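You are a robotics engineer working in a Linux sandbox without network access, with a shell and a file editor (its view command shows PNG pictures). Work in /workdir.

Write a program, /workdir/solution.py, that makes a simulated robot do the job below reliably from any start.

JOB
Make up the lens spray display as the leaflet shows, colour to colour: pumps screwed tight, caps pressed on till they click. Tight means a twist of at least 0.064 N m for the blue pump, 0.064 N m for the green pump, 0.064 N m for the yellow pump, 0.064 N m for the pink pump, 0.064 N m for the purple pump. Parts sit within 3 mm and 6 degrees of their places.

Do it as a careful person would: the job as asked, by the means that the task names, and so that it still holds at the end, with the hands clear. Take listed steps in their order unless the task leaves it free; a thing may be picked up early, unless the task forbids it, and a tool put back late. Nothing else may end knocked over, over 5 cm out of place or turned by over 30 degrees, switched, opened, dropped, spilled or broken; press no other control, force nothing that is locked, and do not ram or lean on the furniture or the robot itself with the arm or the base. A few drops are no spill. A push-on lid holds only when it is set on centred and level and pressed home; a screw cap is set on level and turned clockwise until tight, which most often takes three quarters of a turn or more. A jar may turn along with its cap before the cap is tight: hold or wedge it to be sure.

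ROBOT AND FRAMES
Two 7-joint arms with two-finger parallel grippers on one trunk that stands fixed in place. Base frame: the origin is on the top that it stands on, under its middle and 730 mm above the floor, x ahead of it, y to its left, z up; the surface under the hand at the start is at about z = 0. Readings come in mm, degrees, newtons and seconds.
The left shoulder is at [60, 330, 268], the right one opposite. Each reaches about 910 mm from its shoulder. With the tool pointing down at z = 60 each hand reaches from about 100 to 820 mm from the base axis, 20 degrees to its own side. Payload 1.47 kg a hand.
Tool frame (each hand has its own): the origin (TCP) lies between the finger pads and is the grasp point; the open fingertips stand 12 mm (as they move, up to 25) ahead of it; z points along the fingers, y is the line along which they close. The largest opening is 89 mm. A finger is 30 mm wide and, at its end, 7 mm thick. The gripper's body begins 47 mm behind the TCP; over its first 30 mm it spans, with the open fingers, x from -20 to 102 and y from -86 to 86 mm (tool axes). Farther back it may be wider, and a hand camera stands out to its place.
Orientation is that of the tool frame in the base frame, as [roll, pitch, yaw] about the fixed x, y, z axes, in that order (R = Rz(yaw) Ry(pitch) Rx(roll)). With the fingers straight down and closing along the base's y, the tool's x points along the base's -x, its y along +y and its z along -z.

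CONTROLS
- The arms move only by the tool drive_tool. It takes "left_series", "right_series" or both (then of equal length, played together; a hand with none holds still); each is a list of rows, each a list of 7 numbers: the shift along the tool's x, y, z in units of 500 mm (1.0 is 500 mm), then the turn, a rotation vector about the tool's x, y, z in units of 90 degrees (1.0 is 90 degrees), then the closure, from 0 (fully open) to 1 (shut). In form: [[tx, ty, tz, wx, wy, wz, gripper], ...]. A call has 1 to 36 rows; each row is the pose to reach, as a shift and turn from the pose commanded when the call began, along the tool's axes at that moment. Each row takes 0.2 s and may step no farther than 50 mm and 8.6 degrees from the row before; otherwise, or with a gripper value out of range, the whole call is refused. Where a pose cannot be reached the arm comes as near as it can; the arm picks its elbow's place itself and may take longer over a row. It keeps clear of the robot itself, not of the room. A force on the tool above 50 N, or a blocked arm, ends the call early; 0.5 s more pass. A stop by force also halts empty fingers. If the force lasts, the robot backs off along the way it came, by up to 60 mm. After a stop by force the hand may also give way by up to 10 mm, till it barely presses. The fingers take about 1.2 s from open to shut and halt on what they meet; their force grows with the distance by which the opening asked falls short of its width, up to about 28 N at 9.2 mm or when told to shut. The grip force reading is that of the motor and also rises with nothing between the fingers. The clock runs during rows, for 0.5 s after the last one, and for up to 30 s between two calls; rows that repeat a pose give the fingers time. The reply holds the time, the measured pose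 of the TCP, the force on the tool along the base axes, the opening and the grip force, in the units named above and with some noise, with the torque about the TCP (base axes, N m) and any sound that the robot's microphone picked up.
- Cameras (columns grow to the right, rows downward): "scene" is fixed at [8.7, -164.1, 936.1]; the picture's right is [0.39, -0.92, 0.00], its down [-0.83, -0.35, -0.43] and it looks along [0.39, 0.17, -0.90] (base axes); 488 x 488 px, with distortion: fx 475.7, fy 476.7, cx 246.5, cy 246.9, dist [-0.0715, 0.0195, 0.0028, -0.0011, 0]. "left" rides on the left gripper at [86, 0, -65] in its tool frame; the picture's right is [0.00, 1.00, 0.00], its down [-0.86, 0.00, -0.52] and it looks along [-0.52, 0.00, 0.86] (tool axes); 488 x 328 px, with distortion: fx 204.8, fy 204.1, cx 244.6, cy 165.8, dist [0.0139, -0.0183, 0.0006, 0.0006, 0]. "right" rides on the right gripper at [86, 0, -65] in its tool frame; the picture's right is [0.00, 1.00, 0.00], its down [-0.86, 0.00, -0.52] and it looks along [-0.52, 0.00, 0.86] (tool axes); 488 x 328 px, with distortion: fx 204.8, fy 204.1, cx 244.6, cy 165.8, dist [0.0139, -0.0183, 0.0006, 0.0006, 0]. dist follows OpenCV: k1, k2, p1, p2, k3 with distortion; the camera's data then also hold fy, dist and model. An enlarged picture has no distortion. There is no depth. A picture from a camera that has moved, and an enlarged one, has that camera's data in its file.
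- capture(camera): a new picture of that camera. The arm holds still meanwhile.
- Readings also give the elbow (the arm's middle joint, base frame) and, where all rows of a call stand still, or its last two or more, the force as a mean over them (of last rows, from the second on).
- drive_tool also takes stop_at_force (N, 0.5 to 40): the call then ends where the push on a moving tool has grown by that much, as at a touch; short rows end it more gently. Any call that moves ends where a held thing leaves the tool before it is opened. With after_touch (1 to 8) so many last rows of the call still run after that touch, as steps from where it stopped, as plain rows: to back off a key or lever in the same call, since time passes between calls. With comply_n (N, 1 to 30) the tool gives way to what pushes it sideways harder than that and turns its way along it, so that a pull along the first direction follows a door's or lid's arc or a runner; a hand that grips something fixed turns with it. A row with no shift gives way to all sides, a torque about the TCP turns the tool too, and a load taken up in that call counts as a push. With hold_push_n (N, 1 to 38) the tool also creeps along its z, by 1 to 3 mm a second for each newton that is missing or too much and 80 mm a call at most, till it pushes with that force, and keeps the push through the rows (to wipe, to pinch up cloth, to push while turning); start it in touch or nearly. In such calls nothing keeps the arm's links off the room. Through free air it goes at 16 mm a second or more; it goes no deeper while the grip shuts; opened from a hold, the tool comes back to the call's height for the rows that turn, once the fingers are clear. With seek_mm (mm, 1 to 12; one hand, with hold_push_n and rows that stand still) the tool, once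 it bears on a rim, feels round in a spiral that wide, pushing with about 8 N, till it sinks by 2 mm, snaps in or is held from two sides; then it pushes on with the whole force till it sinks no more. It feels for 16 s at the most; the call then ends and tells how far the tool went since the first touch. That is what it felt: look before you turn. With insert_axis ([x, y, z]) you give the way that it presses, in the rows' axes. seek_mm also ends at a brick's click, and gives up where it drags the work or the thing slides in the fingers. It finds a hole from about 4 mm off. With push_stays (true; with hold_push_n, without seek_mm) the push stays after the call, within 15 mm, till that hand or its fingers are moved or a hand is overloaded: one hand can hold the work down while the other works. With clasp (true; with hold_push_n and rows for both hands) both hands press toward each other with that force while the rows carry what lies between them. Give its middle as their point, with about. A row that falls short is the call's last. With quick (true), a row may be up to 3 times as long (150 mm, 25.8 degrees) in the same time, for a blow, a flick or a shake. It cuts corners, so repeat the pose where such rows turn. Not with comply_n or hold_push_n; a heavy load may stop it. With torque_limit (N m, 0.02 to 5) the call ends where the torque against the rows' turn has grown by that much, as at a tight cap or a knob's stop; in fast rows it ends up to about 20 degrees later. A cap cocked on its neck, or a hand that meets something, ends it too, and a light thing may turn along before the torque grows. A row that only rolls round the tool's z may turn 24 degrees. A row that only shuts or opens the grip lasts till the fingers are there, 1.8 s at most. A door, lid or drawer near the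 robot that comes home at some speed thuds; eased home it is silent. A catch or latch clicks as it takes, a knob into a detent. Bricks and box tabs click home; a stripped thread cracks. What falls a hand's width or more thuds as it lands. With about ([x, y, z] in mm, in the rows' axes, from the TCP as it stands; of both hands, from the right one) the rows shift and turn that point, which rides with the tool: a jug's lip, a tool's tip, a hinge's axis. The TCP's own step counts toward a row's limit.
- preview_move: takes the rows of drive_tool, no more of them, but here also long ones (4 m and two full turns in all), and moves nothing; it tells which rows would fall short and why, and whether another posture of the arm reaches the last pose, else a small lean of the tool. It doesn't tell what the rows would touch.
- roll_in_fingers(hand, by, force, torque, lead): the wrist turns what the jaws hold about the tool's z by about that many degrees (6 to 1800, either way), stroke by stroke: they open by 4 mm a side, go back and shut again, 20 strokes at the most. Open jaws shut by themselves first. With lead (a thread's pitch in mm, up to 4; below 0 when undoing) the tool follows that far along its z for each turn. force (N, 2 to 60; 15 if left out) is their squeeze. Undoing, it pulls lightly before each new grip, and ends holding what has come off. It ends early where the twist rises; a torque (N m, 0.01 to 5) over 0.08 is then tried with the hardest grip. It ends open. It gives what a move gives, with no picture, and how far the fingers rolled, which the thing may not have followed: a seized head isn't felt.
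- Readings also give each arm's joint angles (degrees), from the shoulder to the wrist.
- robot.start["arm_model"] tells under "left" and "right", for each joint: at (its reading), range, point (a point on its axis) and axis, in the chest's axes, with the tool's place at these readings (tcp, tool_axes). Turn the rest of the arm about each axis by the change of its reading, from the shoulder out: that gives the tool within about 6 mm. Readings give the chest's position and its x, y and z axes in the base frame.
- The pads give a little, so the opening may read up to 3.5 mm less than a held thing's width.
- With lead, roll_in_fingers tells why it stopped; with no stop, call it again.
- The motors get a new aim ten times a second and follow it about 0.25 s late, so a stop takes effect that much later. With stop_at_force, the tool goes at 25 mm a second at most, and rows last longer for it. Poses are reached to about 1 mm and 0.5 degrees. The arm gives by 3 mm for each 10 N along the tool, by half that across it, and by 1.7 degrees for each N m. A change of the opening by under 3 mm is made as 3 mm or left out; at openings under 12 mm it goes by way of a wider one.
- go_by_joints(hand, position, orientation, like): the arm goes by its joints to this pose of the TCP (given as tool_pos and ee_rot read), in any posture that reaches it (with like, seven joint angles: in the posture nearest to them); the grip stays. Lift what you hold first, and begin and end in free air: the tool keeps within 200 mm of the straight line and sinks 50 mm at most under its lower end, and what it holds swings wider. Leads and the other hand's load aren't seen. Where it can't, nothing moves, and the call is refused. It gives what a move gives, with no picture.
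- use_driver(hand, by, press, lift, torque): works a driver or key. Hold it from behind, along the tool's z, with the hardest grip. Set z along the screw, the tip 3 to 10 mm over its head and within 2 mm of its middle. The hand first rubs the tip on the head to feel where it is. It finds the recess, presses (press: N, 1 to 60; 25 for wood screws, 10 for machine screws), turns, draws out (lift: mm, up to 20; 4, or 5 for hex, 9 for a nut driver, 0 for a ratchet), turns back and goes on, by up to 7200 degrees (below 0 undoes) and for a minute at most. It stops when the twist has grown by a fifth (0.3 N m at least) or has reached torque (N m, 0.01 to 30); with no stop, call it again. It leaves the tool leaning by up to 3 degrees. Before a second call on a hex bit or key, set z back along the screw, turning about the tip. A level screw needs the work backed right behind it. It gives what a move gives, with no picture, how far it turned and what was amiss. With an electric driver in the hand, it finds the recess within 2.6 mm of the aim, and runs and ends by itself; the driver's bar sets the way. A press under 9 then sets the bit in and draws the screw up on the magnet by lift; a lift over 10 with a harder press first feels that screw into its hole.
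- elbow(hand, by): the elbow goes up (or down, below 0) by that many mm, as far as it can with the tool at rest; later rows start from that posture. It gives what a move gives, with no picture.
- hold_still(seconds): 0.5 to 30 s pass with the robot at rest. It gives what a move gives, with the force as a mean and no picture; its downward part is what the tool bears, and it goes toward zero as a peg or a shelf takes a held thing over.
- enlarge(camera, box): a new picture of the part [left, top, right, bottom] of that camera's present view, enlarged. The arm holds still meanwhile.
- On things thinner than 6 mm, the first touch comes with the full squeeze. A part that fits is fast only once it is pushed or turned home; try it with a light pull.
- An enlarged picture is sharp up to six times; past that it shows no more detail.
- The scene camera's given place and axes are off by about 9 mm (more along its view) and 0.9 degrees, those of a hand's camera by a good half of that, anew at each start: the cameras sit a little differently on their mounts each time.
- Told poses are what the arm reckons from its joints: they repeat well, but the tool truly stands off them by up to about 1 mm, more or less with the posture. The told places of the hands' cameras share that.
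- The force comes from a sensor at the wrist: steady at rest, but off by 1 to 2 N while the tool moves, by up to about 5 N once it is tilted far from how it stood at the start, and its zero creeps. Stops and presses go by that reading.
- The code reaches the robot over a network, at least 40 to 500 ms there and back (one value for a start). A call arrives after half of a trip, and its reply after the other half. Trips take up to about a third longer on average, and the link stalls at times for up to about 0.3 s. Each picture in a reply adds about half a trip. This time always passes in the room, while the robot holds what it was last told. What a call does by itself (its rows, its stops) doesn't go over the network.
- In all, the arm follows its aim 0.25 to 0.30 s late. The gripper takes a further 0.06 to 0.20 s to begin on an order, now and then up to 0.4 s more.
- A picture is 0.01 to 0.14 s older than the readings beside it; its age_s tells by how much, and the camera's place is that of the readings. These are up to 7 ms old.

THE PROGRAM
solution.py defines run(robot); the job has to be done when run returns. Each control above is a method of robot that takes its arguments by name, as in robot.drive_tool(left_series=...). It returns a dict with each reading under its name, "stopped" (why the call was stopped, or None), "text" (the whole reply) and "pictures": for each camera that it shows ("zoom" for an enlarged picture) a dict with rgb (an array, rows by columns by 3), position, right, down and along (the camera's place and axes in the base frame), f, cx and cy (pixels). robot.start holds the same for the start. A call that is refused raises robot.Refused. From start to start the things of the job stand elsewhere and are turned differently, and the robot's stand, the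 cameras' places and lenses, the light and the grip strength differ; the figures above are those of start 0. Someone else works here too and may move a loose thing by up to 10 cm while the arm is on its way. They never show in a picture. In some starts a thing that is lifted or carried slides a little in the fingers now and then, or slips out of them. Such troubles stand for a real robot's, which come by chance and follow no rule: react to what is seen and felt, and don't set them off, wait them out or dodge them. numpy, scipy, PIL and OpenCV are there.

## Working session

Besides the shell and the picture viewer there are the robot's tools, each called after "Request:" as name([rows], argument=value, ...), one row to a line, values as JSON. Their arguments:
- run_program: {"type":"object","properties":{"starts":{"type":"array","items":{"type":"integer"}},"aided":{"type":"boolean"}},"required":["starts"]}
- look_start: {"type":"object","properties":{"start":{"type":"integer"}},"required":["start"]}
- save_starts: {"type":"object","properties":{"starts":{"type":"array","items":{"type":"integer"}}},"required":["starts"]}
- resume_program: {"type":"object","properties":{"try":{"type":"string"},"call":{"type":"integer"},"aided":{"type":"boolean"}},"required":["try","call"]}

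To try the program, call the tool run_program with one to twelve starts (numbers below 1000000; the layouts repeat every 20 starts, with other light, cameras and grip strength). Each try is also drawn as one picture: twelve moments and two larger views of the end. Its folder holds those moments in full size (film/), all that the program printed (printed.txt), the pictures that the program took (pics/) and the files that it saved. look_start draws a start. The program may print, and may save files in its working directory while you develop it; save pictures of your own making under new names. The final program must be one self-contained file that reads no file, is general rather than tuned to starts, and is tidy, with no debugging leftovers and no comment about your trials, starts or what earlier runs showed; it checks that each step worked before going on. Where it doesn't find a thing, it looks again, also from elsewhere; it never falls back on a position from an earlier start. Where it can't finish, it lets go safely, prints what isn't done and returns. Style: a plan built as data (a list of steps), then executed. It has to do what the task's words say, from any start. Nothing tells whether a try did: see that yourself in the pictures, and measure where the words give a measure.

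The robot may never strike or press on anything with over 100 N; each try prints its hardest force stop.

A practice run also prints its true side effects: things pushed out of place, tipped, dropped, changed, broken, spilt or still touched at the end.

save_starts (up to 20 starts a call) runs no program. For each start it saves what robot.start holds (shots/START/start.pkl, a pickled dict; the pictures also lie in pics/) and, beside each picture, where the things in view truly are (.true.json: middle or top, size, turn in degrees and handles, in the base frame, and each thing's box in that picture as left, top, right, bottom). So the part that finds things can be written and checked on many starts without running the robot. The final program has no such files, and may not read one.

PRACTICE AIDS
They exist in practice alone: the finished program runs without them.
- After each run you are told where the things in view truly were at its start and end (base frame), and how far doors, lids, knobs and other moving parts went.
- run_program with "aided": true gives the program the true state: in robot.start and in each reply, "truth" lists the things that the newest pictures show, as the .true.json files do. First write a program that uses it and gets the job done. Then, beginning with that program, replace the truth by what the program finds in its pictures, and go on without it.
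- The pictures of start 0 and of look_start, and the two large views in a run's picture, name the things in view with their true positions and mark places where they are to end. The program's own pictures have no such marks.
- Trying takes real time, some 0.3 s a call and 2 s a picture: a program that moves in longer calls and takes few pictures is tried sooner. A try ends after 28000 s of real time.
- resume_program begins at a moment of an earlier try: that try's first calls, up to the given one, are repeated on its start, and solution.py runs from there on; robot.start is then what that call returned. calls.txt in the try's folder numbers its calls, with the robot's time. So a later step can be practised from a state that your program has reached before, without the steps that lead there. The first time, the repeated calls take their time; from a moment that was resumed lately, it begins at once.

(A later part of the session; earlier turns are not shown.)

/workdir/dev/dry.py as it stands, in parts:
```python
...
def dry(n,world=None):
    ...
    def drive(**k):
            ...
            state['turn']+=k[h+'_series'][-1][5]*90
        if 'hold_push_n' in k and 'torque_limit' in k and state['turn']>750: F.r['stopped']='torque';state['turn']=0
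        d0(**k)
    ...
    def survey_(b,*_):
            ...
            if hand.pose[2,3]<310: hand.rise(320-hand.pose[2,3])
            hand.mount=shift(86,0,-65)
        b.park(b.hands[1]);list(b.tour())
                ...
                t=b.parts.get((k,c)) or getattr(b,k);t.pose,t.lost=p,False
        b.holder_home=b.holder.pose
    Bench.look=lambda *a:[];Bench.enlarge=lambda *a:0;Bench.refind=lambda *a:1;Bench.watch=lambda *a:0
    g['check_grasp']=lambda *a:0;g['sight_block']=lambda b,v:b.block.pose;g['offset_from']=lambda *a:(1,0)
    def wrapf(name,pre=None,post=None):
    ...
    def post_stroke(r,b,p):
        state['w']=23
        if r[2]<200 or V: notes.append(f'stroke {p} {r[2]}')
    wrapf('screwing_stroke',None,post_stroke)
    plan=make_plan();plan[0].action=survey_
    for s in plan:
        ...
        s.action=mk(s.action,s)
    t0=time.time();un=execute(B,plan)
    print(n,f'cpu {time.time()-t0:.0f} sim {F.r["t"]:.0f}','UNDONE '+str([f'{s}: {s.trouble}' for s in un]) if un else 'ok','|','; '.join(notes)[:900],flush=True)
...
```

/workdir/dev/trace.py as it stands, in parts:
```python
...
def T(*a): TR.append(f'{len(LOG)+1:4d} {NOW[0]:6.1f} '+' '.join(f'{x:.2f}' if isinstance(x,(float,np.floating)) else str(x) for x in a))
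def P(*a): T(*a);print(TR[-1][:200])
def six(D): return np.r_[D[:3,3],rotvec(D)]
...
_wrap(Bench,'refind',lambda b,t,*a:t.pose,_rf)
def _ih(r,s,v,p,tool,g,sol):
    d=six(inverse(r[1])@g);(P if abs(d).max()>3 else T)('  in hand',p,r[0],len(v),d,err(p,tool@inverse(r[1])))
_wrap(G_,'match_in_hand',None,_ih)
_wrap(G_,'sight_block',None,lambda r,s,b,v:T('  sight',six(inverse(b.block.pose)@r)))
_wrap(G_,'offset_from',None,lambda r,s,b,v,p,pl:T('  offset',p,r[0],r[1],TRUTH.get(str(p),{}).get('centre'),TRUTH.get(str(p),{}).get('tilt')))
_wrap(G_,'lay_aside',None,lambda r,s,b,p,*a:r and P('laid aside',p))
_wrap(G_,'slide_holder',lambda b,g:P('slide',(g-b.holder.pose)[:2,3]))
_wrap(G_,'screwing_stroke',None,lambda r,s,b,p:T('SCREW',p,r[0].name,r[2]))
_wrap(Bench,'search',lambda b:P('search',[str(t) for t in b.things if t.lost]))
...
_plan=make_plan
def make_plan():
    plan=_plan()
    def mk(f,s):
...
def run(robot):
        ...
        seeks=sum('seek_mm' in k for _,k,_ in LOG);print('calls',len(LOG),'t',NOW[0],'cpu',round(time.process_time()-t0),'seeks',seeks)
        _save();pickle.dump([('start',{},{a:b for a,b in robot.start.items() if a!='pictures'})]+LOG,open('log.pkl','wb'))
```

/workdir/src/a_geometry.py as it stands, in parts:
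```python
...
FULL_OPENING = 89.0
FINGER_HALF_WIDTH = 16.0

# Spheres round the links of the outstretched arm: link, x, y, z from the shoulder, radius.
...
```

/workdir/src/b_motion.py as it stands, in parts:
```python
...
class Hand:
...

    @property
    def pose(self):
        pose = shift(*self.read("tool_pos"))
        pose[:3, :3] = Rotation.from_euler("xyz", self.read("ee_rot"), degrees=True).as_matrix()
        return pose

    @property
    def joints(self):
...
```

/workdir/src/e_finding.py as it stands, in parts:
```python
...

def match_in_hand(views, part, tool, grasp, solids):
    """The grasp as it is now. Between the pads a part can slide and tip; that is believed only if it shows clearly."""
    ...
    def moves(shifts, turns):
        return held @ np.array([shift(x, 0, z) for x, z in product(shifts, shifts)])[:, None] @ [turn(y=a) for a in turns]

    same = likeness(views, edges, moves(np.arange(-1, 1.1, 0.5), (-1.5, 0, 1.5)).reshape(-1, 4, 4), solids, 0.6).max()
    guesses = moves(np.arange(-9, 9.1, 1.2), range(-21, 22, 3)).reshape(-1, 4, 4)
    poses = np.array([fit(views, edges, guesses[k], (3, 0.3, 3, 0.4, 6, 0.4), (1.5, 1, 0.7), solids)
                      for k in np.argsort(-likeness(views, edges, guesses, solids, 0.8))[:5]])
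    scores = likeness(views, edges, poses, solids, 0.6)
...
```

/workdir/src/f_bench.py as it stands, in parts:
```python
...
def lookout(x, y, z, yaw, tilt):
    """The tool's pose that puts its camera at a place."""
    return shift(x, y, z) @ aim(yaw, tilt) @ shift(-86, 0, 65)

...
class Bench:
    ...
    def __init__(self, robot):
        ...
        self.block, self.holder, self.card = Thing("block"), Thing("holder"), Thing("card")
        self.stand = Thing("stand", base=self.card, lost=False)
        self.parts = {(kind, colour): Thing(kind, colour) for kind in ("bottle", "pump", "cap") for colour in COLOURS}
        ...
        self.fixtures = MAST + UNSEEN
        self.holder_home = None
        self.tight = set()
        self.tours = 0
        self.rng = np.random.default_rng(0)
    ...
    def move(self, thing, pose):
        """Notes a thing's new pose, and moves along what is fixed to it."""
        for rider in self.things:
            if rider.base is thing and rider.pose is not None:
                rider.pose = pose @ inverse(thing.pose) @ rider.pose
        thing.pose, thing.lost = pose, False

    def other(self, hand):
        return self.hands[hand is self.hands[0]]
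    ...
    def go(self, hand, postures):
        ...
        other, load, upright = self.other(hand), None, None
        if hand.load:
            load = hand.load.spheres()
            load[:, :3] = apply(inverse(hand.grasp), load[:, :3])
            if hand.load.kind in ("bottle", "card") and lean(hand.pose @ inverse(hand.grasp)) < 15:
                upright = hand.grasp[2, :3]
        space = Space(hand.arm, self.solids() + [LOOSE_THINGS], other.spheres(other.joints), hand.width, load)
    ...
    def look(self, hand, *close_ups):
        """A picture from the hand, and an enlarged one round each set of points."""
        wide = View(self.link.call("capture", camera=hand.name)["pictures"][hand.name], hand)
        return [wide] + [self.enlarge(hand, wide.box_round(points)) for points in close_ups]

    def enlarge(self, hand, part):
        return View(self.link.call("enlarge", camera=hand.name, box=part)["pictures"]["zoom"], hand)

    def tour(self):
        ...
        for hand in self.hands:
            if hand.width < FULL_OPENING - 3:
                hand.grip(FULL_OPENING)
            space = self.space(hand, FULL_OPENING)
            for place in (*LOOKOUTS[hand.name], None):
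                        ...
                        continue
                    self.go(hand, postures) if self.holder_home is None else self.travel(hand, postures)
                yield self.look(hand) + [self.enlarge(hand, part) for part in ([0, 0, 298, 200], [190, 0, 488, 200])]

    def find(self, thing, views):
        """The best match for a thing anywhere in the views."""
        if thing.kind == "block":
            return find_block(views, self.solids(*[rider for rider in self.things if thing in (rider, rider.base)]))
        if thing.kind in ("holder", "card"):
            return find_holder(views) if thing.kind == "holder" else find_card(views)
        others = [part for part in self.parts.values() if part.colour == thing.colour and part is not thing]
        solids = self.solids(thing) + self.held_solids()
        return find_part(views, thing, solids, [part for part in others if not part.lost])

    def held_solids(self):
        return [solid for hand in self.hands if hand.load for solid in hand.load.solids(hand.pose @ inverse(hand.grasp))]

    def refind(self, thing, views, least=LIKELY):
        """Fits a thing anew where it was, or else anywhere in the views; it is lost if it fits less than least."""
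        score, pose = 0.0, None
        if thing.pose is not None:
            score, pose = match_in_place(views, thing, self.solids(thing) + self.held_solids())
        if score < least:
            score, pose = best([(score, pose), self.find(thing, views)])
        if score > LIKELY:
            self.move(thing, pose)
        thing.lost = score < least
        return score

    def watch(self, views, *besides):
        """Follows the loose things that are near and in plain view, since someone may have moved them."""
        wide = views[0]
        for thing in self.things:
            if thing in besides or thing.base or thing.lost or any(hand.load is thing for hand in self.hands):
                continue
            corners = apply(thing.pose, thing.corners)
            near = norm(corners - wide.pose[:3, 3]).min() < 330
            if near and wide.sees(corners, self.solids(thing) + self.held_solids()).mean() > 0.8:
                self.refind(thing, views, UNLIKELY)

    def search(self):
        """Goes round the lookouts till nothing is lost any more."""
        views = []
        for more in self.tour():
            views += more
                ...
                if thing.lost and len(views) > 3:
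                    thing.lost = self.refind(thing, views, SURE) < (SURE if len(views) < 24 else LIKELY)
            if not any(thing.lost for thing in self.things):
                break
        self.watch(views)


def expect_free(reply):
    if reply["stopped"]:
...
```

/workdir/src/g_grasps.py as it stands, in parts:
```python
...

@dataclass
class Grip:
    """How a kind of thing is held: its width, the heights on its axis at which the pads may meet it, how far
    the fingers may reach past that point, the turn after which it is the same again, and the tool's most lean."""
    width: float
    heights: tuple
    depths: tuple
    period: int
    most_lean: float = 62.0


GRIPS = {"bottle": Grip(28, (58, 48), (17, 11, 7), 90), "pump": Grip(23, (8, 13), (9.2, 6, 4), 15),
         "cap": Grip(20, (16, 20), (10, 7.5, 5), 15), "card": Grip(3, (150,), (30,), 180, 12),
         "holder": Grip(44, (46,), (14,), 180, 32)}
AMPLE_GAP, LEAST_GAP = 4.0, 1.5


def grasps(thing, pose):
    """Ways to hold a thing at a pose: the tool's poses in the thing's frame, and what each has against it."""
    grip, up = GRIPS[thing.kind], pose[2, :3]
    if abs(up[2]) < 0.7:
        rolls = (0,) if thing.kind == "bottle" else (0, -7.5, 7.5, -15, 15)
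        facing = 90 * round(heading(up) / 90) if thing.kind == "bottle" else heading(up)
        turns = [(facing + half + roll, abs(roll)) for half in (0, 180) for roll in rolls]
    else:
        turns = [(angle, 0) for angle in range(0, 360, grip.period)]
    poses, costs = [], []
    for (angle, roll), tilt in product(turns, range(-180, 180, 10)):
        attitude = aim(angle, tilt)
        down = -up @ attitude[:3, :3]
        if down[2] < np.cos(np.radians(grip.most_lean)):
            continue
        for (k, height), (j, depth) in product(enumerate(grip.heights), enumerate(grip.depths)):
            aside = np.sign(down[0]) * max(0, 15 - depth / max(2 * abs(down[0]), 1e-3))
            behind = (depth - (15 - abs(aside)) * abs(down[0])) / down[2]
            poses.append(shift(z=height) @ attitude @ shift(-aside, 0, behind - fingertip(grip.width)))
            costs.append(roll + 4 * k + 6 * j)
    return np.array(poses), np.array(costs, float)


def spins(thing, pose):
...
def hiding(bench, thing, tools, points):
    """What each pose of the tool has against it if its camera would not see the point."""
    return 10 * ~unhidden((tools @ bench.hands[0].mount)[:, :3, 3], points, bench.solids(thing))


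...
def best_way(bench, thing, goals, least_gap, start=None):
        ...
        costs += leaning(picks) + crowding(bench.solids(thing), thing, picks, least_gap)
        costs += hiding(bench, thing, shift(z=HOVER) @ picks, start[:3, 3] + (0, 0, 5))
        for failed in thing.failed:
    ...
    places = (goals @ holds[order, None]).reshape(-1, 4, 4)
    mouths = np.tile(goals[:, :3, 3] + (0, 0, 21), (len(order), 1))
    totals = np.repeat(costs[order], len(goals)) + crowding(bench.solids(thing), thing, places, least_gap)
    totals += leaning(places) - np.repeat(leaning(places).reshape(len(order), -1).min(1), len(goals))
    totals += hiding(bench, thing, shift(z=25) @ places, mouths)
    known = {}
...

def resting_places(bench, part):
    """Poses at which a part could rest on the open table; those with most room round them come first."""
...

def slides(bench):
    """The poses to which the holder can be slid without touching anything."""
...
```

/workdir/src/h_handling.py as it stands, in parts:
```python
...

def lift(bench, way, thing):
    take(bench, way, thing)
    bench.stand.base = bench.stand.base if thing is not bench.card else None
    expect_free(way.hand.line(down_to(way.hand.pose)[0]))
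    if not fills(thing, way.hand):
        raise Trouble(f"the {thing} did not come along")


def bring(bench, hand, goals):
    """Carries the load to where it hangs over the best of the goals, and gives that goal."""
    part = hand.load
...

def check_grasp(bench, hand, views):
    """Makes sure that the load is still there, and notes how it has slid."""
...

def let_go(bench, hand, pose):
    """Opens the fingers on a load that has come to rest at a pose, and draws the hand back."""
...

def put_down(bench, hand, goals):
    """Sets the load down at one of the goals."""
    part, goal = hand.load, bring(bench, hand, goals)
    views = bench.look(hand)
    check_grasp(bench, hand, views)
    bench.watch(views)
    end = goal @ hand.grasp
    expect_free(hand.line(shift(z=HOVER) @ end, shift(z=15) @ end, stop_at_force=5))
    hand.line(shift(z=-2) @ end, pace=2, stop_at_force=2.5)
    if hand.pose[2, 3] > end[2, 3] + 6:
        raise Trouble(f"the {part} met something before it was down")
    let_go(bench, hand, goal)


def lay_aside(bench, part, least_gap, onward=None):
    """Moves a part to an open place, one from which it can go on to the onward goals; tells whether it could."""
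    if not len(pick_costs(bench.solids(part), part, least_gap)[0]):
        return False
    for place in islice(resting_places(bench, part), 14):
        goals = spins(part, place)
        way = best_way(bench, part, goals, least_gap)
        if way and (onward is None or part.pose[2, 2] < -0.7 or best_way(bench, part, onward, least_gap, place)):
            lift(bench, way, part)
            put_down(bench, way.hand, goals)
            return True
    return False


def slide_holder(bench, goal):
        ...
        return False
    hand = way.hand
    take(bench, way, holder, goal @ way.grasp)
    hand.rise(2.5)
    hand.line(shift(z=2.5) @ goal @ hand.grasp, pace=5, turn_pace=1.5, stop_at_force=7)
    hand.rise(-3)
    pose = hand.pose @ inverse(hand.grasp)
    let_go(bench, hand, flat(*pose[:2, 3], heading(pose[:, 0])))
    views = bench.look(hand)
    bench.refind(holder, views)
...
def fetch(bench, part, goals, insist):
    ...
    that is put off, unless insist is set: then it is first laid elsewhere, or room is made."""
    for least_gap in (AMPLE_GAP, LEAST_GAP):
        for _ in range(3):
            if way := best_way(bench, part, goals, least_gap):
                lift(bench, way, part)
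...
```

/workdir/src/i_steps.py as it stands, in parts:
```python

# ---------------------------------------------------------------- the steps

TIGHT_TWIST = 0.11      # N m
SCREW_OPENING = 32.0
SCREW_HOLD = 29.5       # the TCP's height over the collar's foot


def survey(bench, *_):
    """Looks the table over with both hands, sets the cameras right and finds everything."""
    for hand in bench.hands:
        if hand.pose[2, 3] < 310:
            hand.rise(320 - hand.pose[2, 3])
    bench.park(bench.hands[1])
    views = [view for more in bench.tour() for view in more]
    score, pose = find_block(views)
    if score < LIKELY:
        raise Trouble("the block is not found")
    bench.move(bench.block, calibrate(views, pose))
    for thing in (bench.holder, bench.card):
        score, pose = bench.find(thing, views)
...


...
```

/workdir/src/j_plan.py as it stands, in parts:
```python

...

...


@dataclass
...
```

```bash
cd /workdir; python3 - <<'EOF'
exec(open('/workdir/dev/sub.py').read())
sub('e_finding.py',
('''    same = likeness(views, edges, moves(np.arange(-1, 1.1, 0.5), (-1.5, 0, 1.5)).reshape(-1, 4, 4), solids, 0.6).max()
    guesses = moves(np.arange(-9, 9.1, 1.2), range(-21, 22, 3)).reshape(-1, 4, 4)
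''','''    same = likeness(views, edges, moves(np.arange(-1, 1.1, 0.5), (-1.5, 0, 1.5)), solids, 0.6).max()
    if same > 0.7 or (part.kind == "pump" and not seen_from_the_side(grasp)):
        return grasp
    guesses = moves(np.arange(-9, 9.1, 1.2), range(-21, 22, 3))
'''),
('''        return held @ np.array([shift(x, 0, z) for x, z in product(shifts, shifts)])[:, None] @ [turn(y=a) for a in turns]
''','''        places = np.array([held @ shift(x, 0, z) for x, z in product(shifts, shifts)])
        return (places[:, None] @ [turn(y=angle) for angle in turns]).reshape(-1, 4, 4)
'''),
('likeness(views, edges, guesses, solids, 0.8))[:5]','likeness(views, edges, guesses, give=0.8))[:5]'),
('''def match_in_hand''','''def seen_from_the_side(grasp):
    """Whether the hand's camera sees a pump in this grasp from far enough aside to tell how it stands."""
    eye = apply(grasp, CAMERA_PLACE) - (0, 0, COLLAR_HEIGHT / 2)
    return norm(eye[:2]) > 0.62 * norm(eye)


def match_in_hand'''))
sub('a_geometry.py',('FINGER_HALF_WIDTH = 16.0\n','CAMERA_PLACE = np.array([86.0, 0, -65])\n'))
sub('f_bench.py',
('aim(yaw, tilt) @ shift(-86, 0, 65)','aim(yaw, tilt) @ shift(*-CAMERA_PLACE)'),
('''        wide = View(self.link.call("capture", camera=hand.name)["pictures"][hand.name], hand)
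''','''        wide = self.view(hand, self.link.call("capture", camera=hand.name)["pictures"][hand.name])
'''),
('''        return View(self.link.call("enlarge", camera=hand.name, box=part)["pictures"]["zoom"], hand)
''','''        return self.view(hand, self.link.call("enlarge", camera=hand.name, box=part)["pictures"]["zoom"])

    def view(self, hand, picture):
        other = self.other(hand)
        return View(picture, hand, other.spheres(other.joints))
'''),
('''        self.holder_home = None
        self.tight = set()
''','''        self.surveyed = False
        self.holder_home = None     # where the holder stood before it was slid aside
        self.done = set()           # the parts that are fitted for good
'''),
('''                    self.go(hand, postures) if self.holder_home is None else self.travel(hand, postures)
''','''                    (self.travel if self.surveyed else self.go)(hand, postures)
'''),
('''            if hand.width < FULL_OPENING - 3:
                hand.grip(FULL_OPENING)
''','''            if hand.load:
                continue
            if hand.width < FULL_OPENING - 3:
                hand.grip(FULL_OPENING)
'''))
swap('f_bench.py','    def find(self','    def search','''    def find(self, thing, views):
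        """The best match for a thing anywhere in the views; it counts for less if they show little of it."""
        if thing.kind == "block":
            score, pose = find_block(views, thing, self.hiders(thing, *self.riders(thing)))
        elif thing.kind == "holder":
            score, pose = find_holder(views)
        elif thing.kind == "card":
            score, pose = find_card(views)
        else:
            others = [part for part in self.parts.values() if part.colour == thing.colour and not part.lost]
            score, pose = find_part(views, thing, self.hiders(thing), [part for part in others if part is not thing])
        if score:
            score *= min(1, 3 * max(view.sees(apply(pose, thing.edges.point)).mean() for view in views))
        return score, pose

    def hiders(self, *without):
        """All that can stand in a line of sight, but for the things named."""
        held = [hand for hand in self.hands if hand.load and hand.load not in without]
        return self.solids(*without) + [solid for hand in held for solid in hand.load.solids(hand.load_pose)]

    def refind(self, thing, views, least=LIKELY, trust=LIKELY):
        """Fits a thing anew where it was. If it fits less than least there, looks for it all over the views.
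        A new pose is taken only if it fits better than trust."""
        score, pose = match_in_place(views, thing, self.hiders(thing)) if thing.pose is not None else (0.0, None)
        if score < least:
            (score, pose), least = self.find(thing, views), max(least, trust)
        if score > trust:
            self.move(thing, pose)
        thing.lost = score < least
        return score

    def watch(self, views, *besides):
        """Follows the loose things that are near and in plain view, since someone may have moved them."""
        wide = views[0]
        for thing in self.things:
            if thing in besides or thing.base or thing.lost or any(hand.load is thing for hand in self.hands):
                continue
            corners = apply(thing.pose, thing.corners)
            near = norm(corners - wide.pose[:3, 3]).min() < 330
            if near and wide.sees(corners, self.hiders(thing, *self.riders(thing))).mean() > 0.8:
                self.refind(thing, views, UNLIKELY, SURE)

''')
sub('f_bench.py',
('''        for rider in self.things:
            if rider.base is thing and rider.pose is not None:
                rider.pose = pose @ inverse(thing.pose) @ rider.pose
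        thing.pose, thing.lost = pose, False
''','''        for rider in self.riders(thing):
            rider.pose = pose @ inverse(thing.pose) @ rider.pose
        thing.pose, thing.lost = pose, False

    def riders(self, thing):
        return [rider for rider in self.things if rider.base is thing]
'''),
('Thing("stand", base=self.card, lost=False)','Thing("stand", lost=False)'),
('lean(hand.pose @ inverse(hand.grasp)) < 15','lean(hand.load_pose) < 15'),
('''            if thing in besides or thing.base or thing.lost or any(hand.load is thing for hand in self.hands):
''','''            if thing.base or thing.lost or thing in (*besides, self.stand, *(hand.load for hand in self.hands)):
'''),
('''                    thing.lost = self.refind(thing, views, SURE) < (SURE if len(views) < 24 else LIKELY)
''','''                    least = SURE if len(views) < 24 else LIKELY
                    self.refind(thing, views, least, least)
'''))
sub('b_motion.py',
('''    @property
    def joints(self):
''','''    @property
    def load_pose(self):
        return self.pose @ inverse(self.grasp)

    @property
    def joints(self):
'''))
sub('g_grasps.py',
('''            costs.append(roll + 4 * k + 6 * j)
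''','''            costs.append(roll + 4 * k + 6 * j + 20 * (thing.kind == "pump" and not seen_from_the_side(poses[-1])))
'''),
('''    """What each pose of the tool has against it if its camera would not see the point."""
    return 10 * ~unhidden((tools @ bench.hands[0].mount)[:, :3, 3], points, bench.solids(thing))
''','''    """What each pose of the tool has against it if its camera would not see the point from above there."""
    cameras = shift(z=HOVER) @ tools @ bench.hands[0].mount
    _, down, depth = np.einsum("nab,na->bn", cameras[:, :3, :3], points - cameras[:, :3, 3])
    return 30 * (abs(down) > 0.72 * depth) + 10 * ~unhidden(cameras[:, :3, 3] - (0, 0, 40), points, bench.solids(thing))
'''),
('hiding(bench, thing, shift(z=HOVER) @ picks, start[:3, 3] + (0, 0, 5))','hiding(bench, thing, picks, start[:3, 3] + (0, 0, 5))'),
('hiding(bench, thing, shift(z=25) @ places, mouths)','hiding(bench, thing, places, mouths)'),
('''    mouths = np.tile(goals[:, :3, 3] + (0, 0, 21), (len(order), 1))
''','''    mouths = np.tile(goals[:, :3, 3] + (0, 0, 3 if thing.kind == "pump" else 21), (len(order), 1))
'''))
EOF
grep -n "FINGER_HALF" src/*.py
```

```text
(no output)
```

```bash
cd /workdir; python3 - <<'EOF'
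exec(open('/workdir/dev/sub.py').read())
sub('f_bench.py',('Thing("stand", lost=False)','Thing("stand", base=self.card, lost=False)'),
('''        self.done = set()           # the parts that are fitted for good
''','''        self.done = set()           # the parts that are fitted for good, and the other steps that are over
        self.missing = set()        # the things that the last search did not find
'''),
('''        self.watch(views)


def expect_free''','''        self.missing = {thing for thing in self.things if thing.lost}


def expect_free'''),
('''            for thing in self.things:
                if thing.lost and len(views) > 3:
''','''            self.watch(more)
            for thing in self.things:
                if thing.lost and len(views) > 3:
'''))
swap('h_handling.py','def lift(','def bring','''def lift(bench, way, thing):
    take(bench, way, thing)
    for rider in bench.riders(thing):
        rider.base = None
    expect_free(way.hand.line(down_to(way.hand.pose)[0]))
    if not fills(thing, way.hand):
        raise Trouble(f"the {thing} did not come along")


''')
swap('h_handling.py','def check_grasp','def let_go','''def look_at_load(bench, hand, *also):
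    """Makes sure that the load is still there and notes how it has slid. The close-up holds the other points too."""
    part = hand.load
    if not fills(part, hand):
        raise Trouble(f"the {part} has left the fingers")
    views = bench.look(hand, np.vstack([apply(hand.load_pose, part.corners), *also]))
    if part is not bench.card:
        hand.grasp = match_in_hand(views[1:], part, hand.pose, hand.grasp, bench.solids())
    return views


''')
swap('h_handling.py','def put_down','def lay_aside','''def put_down(bench, hand, goals):
    """Sets the load down at one of the goals, and looks how it has come to rest."""
    part, goal = hand.load, bring(bench, hand, goals)
    bench.watch(look_at_load(bench, hand))
    end = goal @ hand.grasp
    if not hand.line(shift(z=HOVER) @ end, shift(z=15) @ end, stop_at_force=4)["stopped"]:
        hand.line(shift(z=-4) @ end, pace=2, stop_at_force=2.5)
    if hand.pose[2, 3] > end[2, 3] + 25:
        raise Trouble(f"the {part} met something before it was down")
    let_go(bench, hand, goal)
    bench.refind(part, bench.look(hand, apply(goal, part.corners)), SURE)


def unload(bench, hand):
    """Frees a hand: its load goes where it came from or to an open place, if need be just as it is held."""
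    part = hand.load
    places = [part.pose] + [place for place in islice(resting_places(bench, part), 10) if bench.rng.random() < 0.6]
    goals = np.vstack([spins(part, place) for place in places])
    if best_way(bench, part, goals, LEAST_GAP) is None:
        goals = np.array([flat(x, y) @ aim(yaw) @ inverse(hand.grasp)
                          for x, y, _ in open_spots(bench, part) for yaw in range(0, 360, 90)])
        low = min(apply(goals[0], part.corners)[:, 2].min(), (goals[0] @ hand.grasp)[2, 3] - 27)
        goals = shift(z=1 - low) @ goals
    put_down(bench, hand, goals)


''')
sub('h_handling.py',
('''    hand = way.hand
    take(bench, way, holder, goal @ way.grasp)
''','''    hand = way.hand
    take(bench, way, holder, goal @ way.grasp)
    if bench.holder_home is None:
        bench.holder_home = holder.pose
'''),
('''    pose = hand.pose @ inverse(hand.grasp)
    let_go(bench, hand, flat(*pose[:2, 3], heading(pose[:, 0])))
''','''    let_go(bench, hand, flat(*hand.load_pose[:2, 3], heading(hand.load_pose[:, 0])))
'''),
('''    for least_gap in (AMPLE_GAP, LEAST_GAP):
        for _ in range(3):
''','''    for hand in bench.hands:
        if hand.load is part:
            return hand
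    if part.lost:
        raise Trouble(f"the {part} is not found")
    for least_gap in (AMPLE_GAP, LEAST_GAP):
        for _ in range(3):
'''))
swap('h_handling.py','@dataclass\nclass Seat',None,'''@dataclass
class Seat:
    """How high over its pocket's floor a kind of part is let go, and how far it has gone in by then.

    A stout part that meets a rim feels round for the opening. A slender one would tip in the fingers;
    it is raised and tried again a little to one side, along the tool's x or y."""
    height: float
    depth: float
    feels: bool = True
    asides: tuple = ((0, 0),) * 3


SEATS = {"bottle": Seat(0, 20),
         "pump": Seat(BOTTLE_HEIGHT, TUBE_LENGTH, False, ((0, 0), (4, 0), (-4, 0), (0, 0))),
         "cap": Seat(SHOULDER + COLLAR_HEIGHT, PUMP_HEIGHT - COLLAR_HEIGHT),
         "card": Seat(0, 20, False, ((0, 0), (0, 0.9), (0, -0.9), (2, 0), (-2, 0), (0, 1.8), (0, -1.8)))}


def seat_of(part):
    """Where a part is let go, in the block's frame."""
    return POCKETS.get(part.colour, SLOT) @ shift(z=SEATS[part.kind].height)


def sight_block(bench, hand, views):
    """The block's pose as the hand that took the views has to take it, the arm's own small errors included.
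    Where they show it poorly, the other hand looks too."""
    block = bench.block
    if match_in_place(views, block, bench.hiders(block))[0] < SURE:
        bench.refind(block, views + bench.look(bench.other(hand), apply(block.pose, block.corners)), 0.25)
    else:
        bench.refind(block, views)
    if block.lost:
        raise Trouble("the block is not where it was")
    return fit(views, block.edges, block.pose, (2, 2, 0.7, 0.15, 0.15, 1), (2.5, 1.5, 1), bench.hiders(block))


def hang_over_seat(bench, hand):
    """Carries the load over its seat, wherever the block is by now; gives its goal in the block's frame."""
    for _ in range(3):
        before = bench.block.pose
        goal = inverse(before) @ bring(bench, hand, spins(hand.load, before @ seat_of(hand.load)))
        views = bench.look(hand)
        sight_block(bench, hand, views)
        bench.watch(views, bench.block)
        if not differ(before, bench.block.pose, 10, 5):
            return goal
    raise Trouble("the block does not stay in its place")


def insert(bench, hand):
    """Lowers the load into its seat till it bears; gives its pose there and what was heard."""
    part, seat = hand.load, SEATS[hand.load.kind]
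    goal = hang_over_seat(bench, hand)
    for along_x, along_y in seat.asides:
        over = shift(z=seat.depth + 10) @ bench.block.pose @ goal
        above = shift(z=max(0, hand.pose[2, 3] - (over @ hand.grasp)[2, 3])) @ over
        if hand.line(above @ hand.grasp, over @ hand.grasp, stop_at_force=4)["stopped"]:
            hand.rise(10)
        views = look_at_load(bench, hand, apply(shift(z=-25) @ over, part.corners))
        pose = sight_block(bench, hand, views) @ goal
        end = pose @ hand.grasp
        end[:3, 3] += apply(turn(z=heading(end[:, 1]) - 90), (along_x, along_y, 0))
        heard = hand.line(shift(z=seat.depth + 5) @ end, shift(z=-7) @ end, pace=2.5, stop_at_force=3)["text"]
        if seat.feels and hand.pose[2, 3] > end[2, 3] + 7:
            heard += hand.drive([hand.pose] * 3, hold_push_n=5, seek_mm=3, insert_axis=(-hand.pose[2, :3]).tolist())["text"]
            heard += hand.line(shift(z=end[2, 3] - 7 - hand.pose[2, 3]) @ hand.pose, pace=2.5, stop_at_force=3)["text"]
        if not fills(part, hand):
            raise Trouble(f"the {part} has left the fingers")
        if hand.pose[2, 3] < end[2, 3] + 9:
            return bench.block.pose @ goal, heard
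        hand.line(shift(z=end[2, 3] + seat.depth + 12 - hand.pose[2, 3]) @ hand.pose, pace=10)
    raise Trouble(f"the {part} does not go into its place")


def offset_from(bench, views, block_pose, part):
    """How well a part on the block is seen at its pose, and how much higher than that it stands."""
    pose = block_pose @ inverse(bench.block.pose) @ part.pose
    guesses = [pose @ shift(z=z) for z in np.arange(-3, 13, 1.5)]
    score, found = match(views, outline(part.kind, part.colour, pale="any"), guesses, (0.6, 0.6, 3, 1, 1, 1),
                         bench.hiders(part), 1.2)
    return score, (inverse(pose) @ found)[2, 3]


def check_seated(bench, views, block_pose, part):
    """Makes sure that a part sits on the block where it should."""
    score, height = offset_from(bench, views, block_pose, part)
    if score < UNLIKELY or abs(height) > 6:
        bench.take_off_block(part)
        raise Trouble(f"the {part} does not sit in its place")


def confirm(bench, hand, part):
    """Looks whether a part that was let go sits where it should."""
    bench.put_on_block(part)
    views = bench.look(hand, apply(part.pose, part.corners))
    check_seated(bench, views, sight_block(bench, hand, views), part)
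''')
sub('f_bench.py',('''    def other(self, hand):''','''    def put_on_block(self, part):
        part.base = self.block
        self.block.filled = tuple(rider.colour for rider in self.riders(self.block) if rider.kind == "bottle")

    def take_off_block(self, part):
        part.base, part.lost = None, True
        self.block.filled = tuple(rider.colour for rider in self.riders(self.block) if rider.kind == "bottle")
        self.done.discard(part)

    def other(self, hand):'''))
swap('g_grasps.py','def resting_places','def slides','''def open_spots(bench, part):
    """Spots of the open table, and the room round each; those with most come first."""
    free = np.ones((len(TABLE_Y), len(TABLE_X)), np.uint8)
    for pose, half, _ in bench.solids(part):
        corners = apply(pose, list(product(*zip(-half, half))))[:, :2] - (TABLE_X[0], TABLE_Y[0])
        cv2.fillConvexPoly(free, cv2.convexHull((corners / GRID).round().astype(np.int32)), 0)
    x, y = np.meshgrid(TABLE_X, TABLE_Y)
    room = cv2.distanceTransform(free, cv2.DIST_L2, 5) * GRID * ((x > 160) & (x < 500) & (abs(y) < 310))
    merit = np.minimum(room, 80) - np.hypot(x - 280, y) / 25
    for _ in range(5):
        k = merit.argmax()
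        merit[np.hypot(x - x.flat[k], y - y.flat[k]) < 70] = -np.inf
        yield x.flat[k], y.flat[k], room.flat[k]


def resting_places(bench, part):
    """Poses at which a part could rest on the open table."""
    for x, y, room in open_spots(bench, part):
        for stance in STANCES.get(part.kind, ())[:2]:
            lying = stance.rest[2, 2] < 0.5
            if stance.rest[2, 3] < BLOCK_HEIGHT and room > (46 if lying else 32):
                for yaw in (180, 225, 135, 270, 90)[:5 if lying else 1]:
                    yield flat(x, y, yaw) @ shift(12 * (part.kind == "pump")) @ stance.rest


''')
open('/workdir/src/i_steps.py','w').write('''

# ---------------------------------------------------------------- the steps

TIGHT_TWIST = 0.11      # N m
SCREW_OPENING = 32.0
SCREW_HOLDS = 36.0, 30.5    # the TCP's first and least height over the shoulder


def survey(bench, *_):
    """Looks the table over with both hands, sets the cameras right and finds everything."""
    for hand in bench.hands:
        if hand.pose[2, 3] < 310:
            hand.rise(320 - hand.pose[2, 3])
    bench.park(bench.hands[1])
    views = [view for more in bench.tour() for view in more]
    score, pose = find_block(views, bench.block)
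    if score < LIKELY:
        raise Trouble("the block is not found")
    bench.move(bench.block, calibrate(views, pose))
    for thing in (bench.holder, bench.card):
        score, pose = bench.find(thing, views)
        if score < LIKELY:
            raise Trouble(f"the {thing} is not found")
        thing.pose, thing.lost = pose, False
    bench.stand.pose = flat(*bench.card.pose[:2, 3], heading(bench.card.pose[:, 0]))
    leaflets = find_leaflets(views)
    if not leaflets:
        raise Trouble("the leaflet is not found")
    bench.fixtures = MAST + [solid for pose in leaflets for solid in Thing("leaflet").solids(pose)]
    bench.fixtures = bench.fixtures + find_clutter(views, bench.solids(), leaflets)
    bench.surveyed = True
    for part in bench.parts.values():
        bench.refind(part, views)


def clear_round_block(bench, *_):
    """Lays aside the parts that the fingers can get at now, but could not once the display stands."""
    seated = [solid for part in bench.parts.values() for solid in part.solids(bench.block.pose @ seat_of(part))]
    for part in bench.parts.values():
        if part.kind != "bottle" and not part.lost and norm(part.pose[:3, 3] - bench.block.pose[:3, 3]) < 220:
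            others = bench.solids(bench.holder, *bench.parts.values())
            if not len(pick_costs(others + seated, part, AMPLE_GAP)[0]):
                lay_aside(bench, part, AMPLE_GAP)


def place(bench, part, insist):
    """Fetches a part and lowers it into its seat; gives the hand, which still holds it, its pose and what was heard."""
    hand = fetch(bench, part, spins(part, bench.block.pose @ seat_of(part)), insist)
    return hand, *insert(bench, hand)


def seat_bottle(bench, bottle, insist):
    hand, pose, _ = place(bench, bottle, insist)
    let_go(bench, hand, pose)
    confirm(bench, hand, bottle)


def fit_pump(bench, pump, insist):
    if bench.parts["bottle", pump.colour] not in bench.done:
        raise Trouble("its bottle is not in its pocket")
    if not pump.base:
        hand, pose, _ = place(bench, pump, insist)
        let_go(bench, hand, pose)
        bench.put_on_block(pump)
    screw(bench, pump)


def screwing_stroke(bench, pump):
    """A hand, its posture over the pump and the turn that it has room for from there."""
    low = bench.block.pose @ POCKETS[pump.colour] @ shift(z=SHOULDER + SCREW_HOLDS[1] - 1)
    options = []
    for hand in bench.nearer_first(low):
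        space, arm = bench.space(hand, SCREW_OPENING, pump), hand.arm
        clockwise = np.sign(arm.axes[6] @ arm.tool_upright[:3, 2])
        for posture in [p for yaw in (0, 180) for p in space.postures(down_to(low @ aim(yaw)), hand.joints)[:1]]:
            postures = np.tile(posture, (65, 1))
            postures[:, 6] = clockwise * np.arange(-160, 161, 5)
            free = (space.hand_gap(shift(z=-HOVER) @ arm.tool(postures)) > 3) & (space.link_gap(postures) > 0)
            runs = np.flatnonzero(np.diff(np.r_[0, free, 0])).reshape(-1, 2)
            options += [(5.0 * (end - first - 1), hand, postures[first]) for first, end in runs]
        if max([angle for angle, *_ in options], default=0) >= 120:
            break
    angle, hand, posture = max(options, key=lambda option: option[0], default=(0, None, None))
    if angle < 30:
        raise Trouble(f"there is no room to turn the {pump}")
    return hand, posture, angle


def stands_down(bench, hand, pump):
    """Whether the collar of a pump between the open fingers is seen to be down on its bottle."""
    views = bench.look(hand, apply(pump.pose, pump.corners))
    score, height = offset_from(bench, views, sight_block(bench, hand, views), pump)
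    return score > UNLIKELY and height < 2.5


def screw(bench, pump):
    """Turns a pump that stands on its bottle clockwise till it is down and twice holds the twist asked."""
    hand, posture, stroke = screwing_stroke(bench, pump)
    hand.grip(SCREW_OPENING)
    bench.travel(hand, [posture])
    yaw, before, home = heading(hand.pose[:, 0]) + 180, bench.block.pose, POCKETS[pump.colour] @ shift(z=SHOULDER)
    foot = (sight_block(bench, hand, bench.look(hand, apply(pump.pose, pump.corners))) @ home)[:3, 3]
    if differ(before, bench.block.pose, 10, 5):
        raise Trouble("the block is not where it was")
    pump.pose = bench.block.pose @ home
    hold, turned, stops = SCREW_HOLDS[0], 0.0, 0
    while turned < 1500 and stops < 4:
        start = shift(*foot + (0, 0, hold)) @ aim(yaw)
        expect_free(hand.line(shift(z=max(0, hand.pose[2, 3] - start[2, 3])) @ start, start, stop_at_force=5))
        hand.grip(0)
        if not fills(pump, hand):
            hand.grip(SCREW_OPENING)
            bench.take_off_block(pump)
            raise Trouble(f"the {pump} is not on its bottle")
        wrist = hand.joints[6]
        stopped = hand.roll(stroke, 6 if stops else 12, hold_push_n=4, torque_limit=TIGHT_TWIST)["stopped"]
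        angle, hold = abs(hand.joints[6] - wrist), max(SCREW_HOLDS[1], hand.pose[2, 3] - foot[2])
        hand.grip(SCREW_OPENING)
        if stopped and "torque" not in stopped:
            raise Trouble(stopped)
        turned, stops = turned + angle, (stops * (angle < 45) + 1) * bool(stopped)
        if stops > 1 and (turned > 640 or stands_down(bench, hand, pump)):
            return expect_free(hand.rise(HOVER))
        hand.roll(-angle, 24)
    raise Trouble(f"the {pump} does not come down tight")


def press_cap(bench, cap, insist):
    if bench.parts["pump", cap.colour] not in bench.done:
        raise Trouble("its pump is not screwed on")
    hand, pose, heard = place(bench, cap, insist)
    for force in (10, 14):
        if "snap" not in heard:
            heard += hand.rise(-10, pace=1, stop_at_force=force)["text"]
    let_go(bench, hand, pose)
    confirm(bench, hand, cap)
    if "snap" not in heard:
        cap.base = None
        raise Trouble(f"the {cap} did not click")


def put_holder_back(bench, *_):
    home = bench.holder_home
    if home is not None and differ(home, bench.holder.pose, 5, 3) and not slide_holder(bench, home):
        raise Trouble("no hand can get at the holder")


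def slot_card(bench, card, insist):
    hand, pose, _ = place(bench, card, insist)
    let_go(bench, hand, pose)
    bench.put_on_block(card)


def inspect(bench, *_):
    """Looks at the display from in front, to see that all is still where it was put."""
    block = bench.block.pose
    for hand, aside in product(bench.nearer_first(block), (0, 80, -80)):
        eye = lookout(*apply(block, (aside, -190, 350)), heading(block[:, 1]), 10)
        postures = bench.space(hand, FULL_OPENING).postures([eye], hand.joints)
        if len(postures) and not hand.load:
            hand.grip(FULL_OPENING)
            bench.travel(hand, postures)
            views = bench.look(hand, apply(block @ SLOT, bench.card.corners * (1.2, 30, 1)))
            seen = sight_block(bench, hand, views)
            for part in bench.riders(bench.block):
                if part.kind in ("cap", "card"):
                    check_seated(bench, views, seen, part)
            return
    raise Trouble("no hand gets in front of the display")


def withdraw(bench, *_):
    for hand in bench.hands:
        if hand.load:
            unload(bench, hand)
        bench.park(hand)
''')
open('/workdir/src/j_plan.py','w').write('''

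# ---------------------------------------------------------------- the plan

MOST_TRIES = 6


@dataclass
class Step:
    """Steps of one stage may be done in any order."""
    stage: int
    action: object
    part: Thing = None
    tries: int = 0
    trouble: str = "it was not tried"

    def __str__(self):
        return self.action.__name__.replace("_", " ") + (f" ({self.part})" if self.part else "")

    @property
    def subject(self):
        return self.part or self.action


def make_plan(bench):
    return [Step(1, survey),
            Step(2, clear_round_block),
            *[Step(3, seat_bottle, bench.parts["bottle", colour]) for colour in COLOURS],
            *[Step(4, fit_pump, bench.parts["pump", colour]) for colour in COLOURS],
            *[Step(5, press_cap, bench.parts["cap", colour]) for colour in COLOURS],
            Step(6, put_holder_back),
            Step(7, slot_card, bench.card),
            Step(8, inspect),
            Step(9, withdraw)]


def recover(bench):
    """After a trouble: gets the hands up and, but for the card, empty."""
    for hand in bench.hands:
        part = hand.load
        if part and not fills(part, hand):
            hand.load, part.pose, part.lost = None, None, True
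        if hand.pose[2, 3] < (235 if part is bench.card else 165):
            hand.rise(HOVER)
    for hand in bench.hands:
        if hand.load and hand.load is not bench.card:
            unload(bench, hand)


def execute(bench, plan):
    """Does the steps stage by stage; one that meets trouble goes to the end of its stage."""
    troubled = False
    while pending := [step for step in plan if step.subject not in bench.done and step.tries < MOST_TRIES]:
        step = min(pending, key=lambda step: (step.stage, step.tries))
        if step.stage > 1 and not bench.surveyed:
            break
        step.tries += 1
        try:
            if troubled:
                recover(bench)
            if bench.surveyed and any(thing.lost and (thing not in bench.missing or thing in (step.part, bench.block))
                                      for thing in bench.things):
                bench.search()
            step.action(bench, step.part, step.tries > 1)
            bench.done.add(step.subject)
            troubled = False
        except Trouble as trouble:
            step.trouble, troubled = str(trouble), True


def run(robot):
    bench = Bench(robot)
    plan = make_plan(bench)
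    execute(bench, plan)
    undone = [step for step in plan if step.subject not in bench.done]
    for step in undone:
        print(f"Not done: {step}, since {step.trouble}.")
    if not undone:
        print("The display is made up.")
''')
s=open('/workdir/dev/trace.py').read()
a=s.index("def _ih(");b=s.index("_wrap(G_,'lay_aside'")
s=s[:a]+'''def _ih(r,s,v,p,tool,g,sol):
    NOTES.append(dict(i=len(LOG),n=2,kind=p.kind,colour=p.colour,tool=tool,grasp=g,solids=sol))
    (T if r is g else P)('  in hand',p,'same' if r is g else six(inverse(r)@g),err(p,tool@inverse(r)))
_wrap(G_,'match_in_hand',None,_ih)
_wrap(G_,'sight_block',None,lambda r,s,b,h,v:T('  sight',six(inverse(b.block.pose)@r)))
_wrap(G_,'offset_from',None,lambda r,s,b,v,bp,p:T('  offset',p,r[0],r[1],TRUTH.get(str(p),{}).get('centre'),TRUTH.get(str(p),{}).get('tilt')))
_wrap(G_,'unload',lambda b,h:P('unload',h.load))
'''+s[b:]
s=s.replace("LOG=[];","LOG=[];NOTES=[];").replace("def make_plan():\n    plan=_plan()","def make_plan(b):\n    plan=_plan(b)")
s=s.replace("_save();pickle.dump(","_save();pickle.dump(NOTES,open('notes.pkl','wb'));pickle.dump(")
s=s.replace("print(TR[-1][:200])","print(TR[-1][:110]) if len(PR)<9 else 0;PR.append(0)").replace("NOTES=[];","NOTES=[];PR=[];")
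open('/workdir/dev/trace.py','w').write(s)
s=open('/workdir/dev/dry.py').read()
s=s.replace("b.holder_home=b.holder.pose","b.surveyed=True").replace("g['check_grasp']=lambda *a:0;g['sight_block']=lambda b,v:b.block.pose","g['look_at_load']=lambda *a:[];g['sight_block']=lambda b,h,v:b.block.pose")
s=s.replace("make_plan();plan[0].action=survey_","make_plan(B);plan[0].action=survey_").replace("un=execute(B,plan)","execute(B,plan);un=[s for s in plan if s.subject not in B.done]")
s=s.replace("hand.mount=shift(86,0,-65)","hand.mount=shift(86,0,-65);hand.mount[:3,:3]=np.transpose([[0,1,0],[-.855,0,-.519],[-.519,0,.855]])")
s=s.replace("state['turn']>750: F.r['stopped']='torque';state['turn']=0","state['turn']>750: F.r['stopped']='torque';k[h+'_series']=k[h+'_series'][:1]").replace("        state['w']=23\n","        state['w']=23;state['turn']=0\n")
open('/workdir/dev/dry.py','w').write(s)
EOF
cat dev/alldry.sh; python3 dev/dry.py -v 25
```

```text
export OMP_NUM_THREADS=1 OPENBLAS_NUM_THREADS=1; (timeout 570 python3 dev/dry.py 20 21 22 23 24 25 26 27 28 29 > /tmp/d1 2>&1 &  timeout 570 python3 dev/dry.py 30 32 33 34 35 36 37 38 39 > /tmp/d2 2>&1; wait); cat /tmp/d1 /tmp/d2 | cut -c1-${1:-600}
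25 cpu 12 sim 629 ok | blue bottle:l 0/0 g28.7/21.4; green bottle:l 0/0 g29.3/20.9; yellow bottle:l 0/0 g28.5/20.9; pink bottle:l 10/10 g40.0/19.3; purple bottle:l 0/0 g29.8/20.9; !fit pump (blue pump): the blue pump is hard to get at; green pump:l 1/90 g4.5/4.1; stroke green pump 320.0; yellow pump:l 50/40 g18.9/7.0; stroke yellow pump 320.0; pink pump:l 41/50 g6.3/6.0; stroke pink pump 320.0; purple pump:l 8/90 g10.6/6.8; stroke purple pump 320.0; SLIDE [48.  0.]; holder:r 10/10 g15.2/10.3; blue pump:l 41/50 g7.9/6.0; stroke blue pump 320.0; blue cap:l 0/0 g20.5/5.5; green cap:l 0/0 g24.6/5.5; yellow cap:l 0/0 g24.6/5.5; pink cap:l 0/0 g8.3/5.5; purple cap:l 20/20 g25.1/5.5; SLIDE [-48.  -0.]; holder:l 0/0 g10.1/40.0; card:r 2/0 g40.0/23.6/workdir/src/b_motion.py:199: UserWarning: Gimbal lock detected. Setting third angle to zero since it is not possible to uniquely determine all angles.
  reply = getattr(self.robot, control)(**arguments)
/workdir/dev/dry.py:15: UserWarning: Gimbal lock detected. Setting third angle to zero since it is not possible to uniquely determine all angles.
  d0(**k)
```

```bash
cd /workdir; sed -i 's/^exec(open(.\/workdir\/dev\/off.py.).read())$/exec(open("\/workdir\/dev\/off.py").read());import warnings;warnings.simplefilter("ignore")/' dev/dry.py; bash dev/alldry.sh 330
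```

```text
20 cpu 10 sim 592 ok | yellow pump:l 8/90 g10.4/6.9; purple pump:r 0/90 g6.6/6.7
21 cpu 12 sim 647 ok | ASIDE yellow cap; green pump:r 8/90 g9.1/6.8; !fit pump (yellow pump): the yellow pump is hard to get at; pink pump:r 8/90 g9.6/6.8; SLIDE [48.  0.]; SLIDE [-48.  -0.]
22 cpu 13 sim 617 ok | yellow pump:r 11/80 g9.3/6.7; !fit pump (pink pump): the pink pump is hard to get at; purple pump:l 22/70 g10.4/6.1; SLIDE [  8. -60.]; pink pump:r 11/80 g10.9/6.7; SLIDE [-8. 60.]
23 cpu 15 sim 650 ok | yellow pump:l 11/80 g10.3/6.7; !fit pump (pink pump): the pink pump is hard to get at; !fit pump (purple pump): the purple pump is hard to get at; ASIDE pink pump; pink pump:l 8/90 g11.5/6.9; ASIDE purple pump; purple pump:r 10/80 g10.0/6.7
24 cpu 14 sim 637 ok | !fit pump (green pump): the green pump is hard to get at; yellow pump:l 12/80 g8.5/6.7; pink pump:l 8/90 g10.0/6.8; !fit pump (purple pump): the purple pump is hard to get at; SLIDE [ -8. 100.]; green pump:l 20/70 g9.7/6.8; SLIDE [-44.  36.]; purple pump:l 8/90 g6.9/6.8; SLIDE [  52. -136.]
25 cpu 12 sim 629 ok | !fit pump (blue pump): the blue pump is hard to get at; green pump:l 1/90 g4.5/4.1; purple pump:l 8/90 g10.6/6.8; SLIDE [48.  0.]; SLIDE [-48.  -0.]
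26 cpu 13 sim 643 ok | !fit pump (green pump): the green pump is hard to get at; !fit pump (purple pump): the purple pump is hard to get at; SLIDE [-32.  -0.]; ASIDE purple pump; purple pump:r 15/90 g8.5/6.7; !press cap (blue cap): the blue cap is hard to get at; SLIDE [24.  0.]; SLIDE [8. 0.]
27 cpu 10 sim 615 ok | blue pump:r 0/90 g21.4/4.1; yellow pump:r 0/90 g4.3/6.7
28 cpu 13 sim 620 ok | green pump:r 8/90 g9.6/6.8; !fit pump (yellow pump): the yellow pump is hard to get at; pink pump:l 1/90 g23.9/4.1; ASIDE yellow pump; yellow pump:r 8/90 g10.5/6.9
29 cpu 12 sim 614 ok | green bottle:l 40/40 g35.3/16.8; blue pump:l 1/90 g10.0/4.1; !fit pump (green pump): the green pump is hard to get at; pink pump:l 8/90 g14.1/6.8; SLIDE [-24. -20.]; SLIDE [24. 20.]
30 cpu 11 sim 578 ok | yellow pump:l 15/90 g5.7/6.7; purple pump:r 8/90 g11.5/6.9
32 cpu 12 sim 660 ok | !fit pump (green pump): the green pump is hard to get at; yellow pump:l 1/90 g20.8/4.1; !fit pump (pink pump): the pink pump is hard to get at; ASIDE green pump; SLIDE [ -16. -160.]; pink pump:r 8/90 g10.6/6.9; SLIDE [ 16. 160.]
33 cpu 10 sim 593 ok | blue pump:l 8/90 g5.3/6.8; pink pump:l 15/90 g7.9/6.7
34 cpu 11 sim 622 ok | blue pump:r 22/70 g9.8/6.1; !fit pump (pink pump): the pink pump is hard to get at; stroke purple pump 150.0; SLIDE [-40.   0.]; pink pump:l 0/90 g7.8/4.1; SLIDE [40. -0.]
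35 cpu 13 sim 591 ok | pink pump:r 12/80 g11.0/6.7
36 cpu 16 sim 649 ok | !fit pump (green pump): the green pump is hard to get at; !fit pump (pink pump): the pink pump is hard to get at; ASIDE green pump; SLIDE [48. -0.]; SLIDE [-48.   0.]
37 cpu 11 sim 617 ok | blue pump:l 15/90 g5.9/4.1; purple pump:r 15/90 g8.7/6.7
38 cpu 11 sim 654 ok | !fit pump (blue pump): the blue pump is hard to get at; !fit pump (yellow pump): the yellow pump is hard to get at; ASIDE blue pump; SLIDE [-8. 60.]; SLIDE [  8. -60.]
39 cpu 11 sim 609 ok | green pump:r 8/90 g12.3/6.9; yellow pump:l 15/90 g4.0/6.7; pink pump:r 8/90 g11.8/6.8; purple pump:l 15/90 g4.3/4.1
```

```bash
cd /workdir; bash dev/build.sh "LIMIT=1300"
```

```text
(no output)
```

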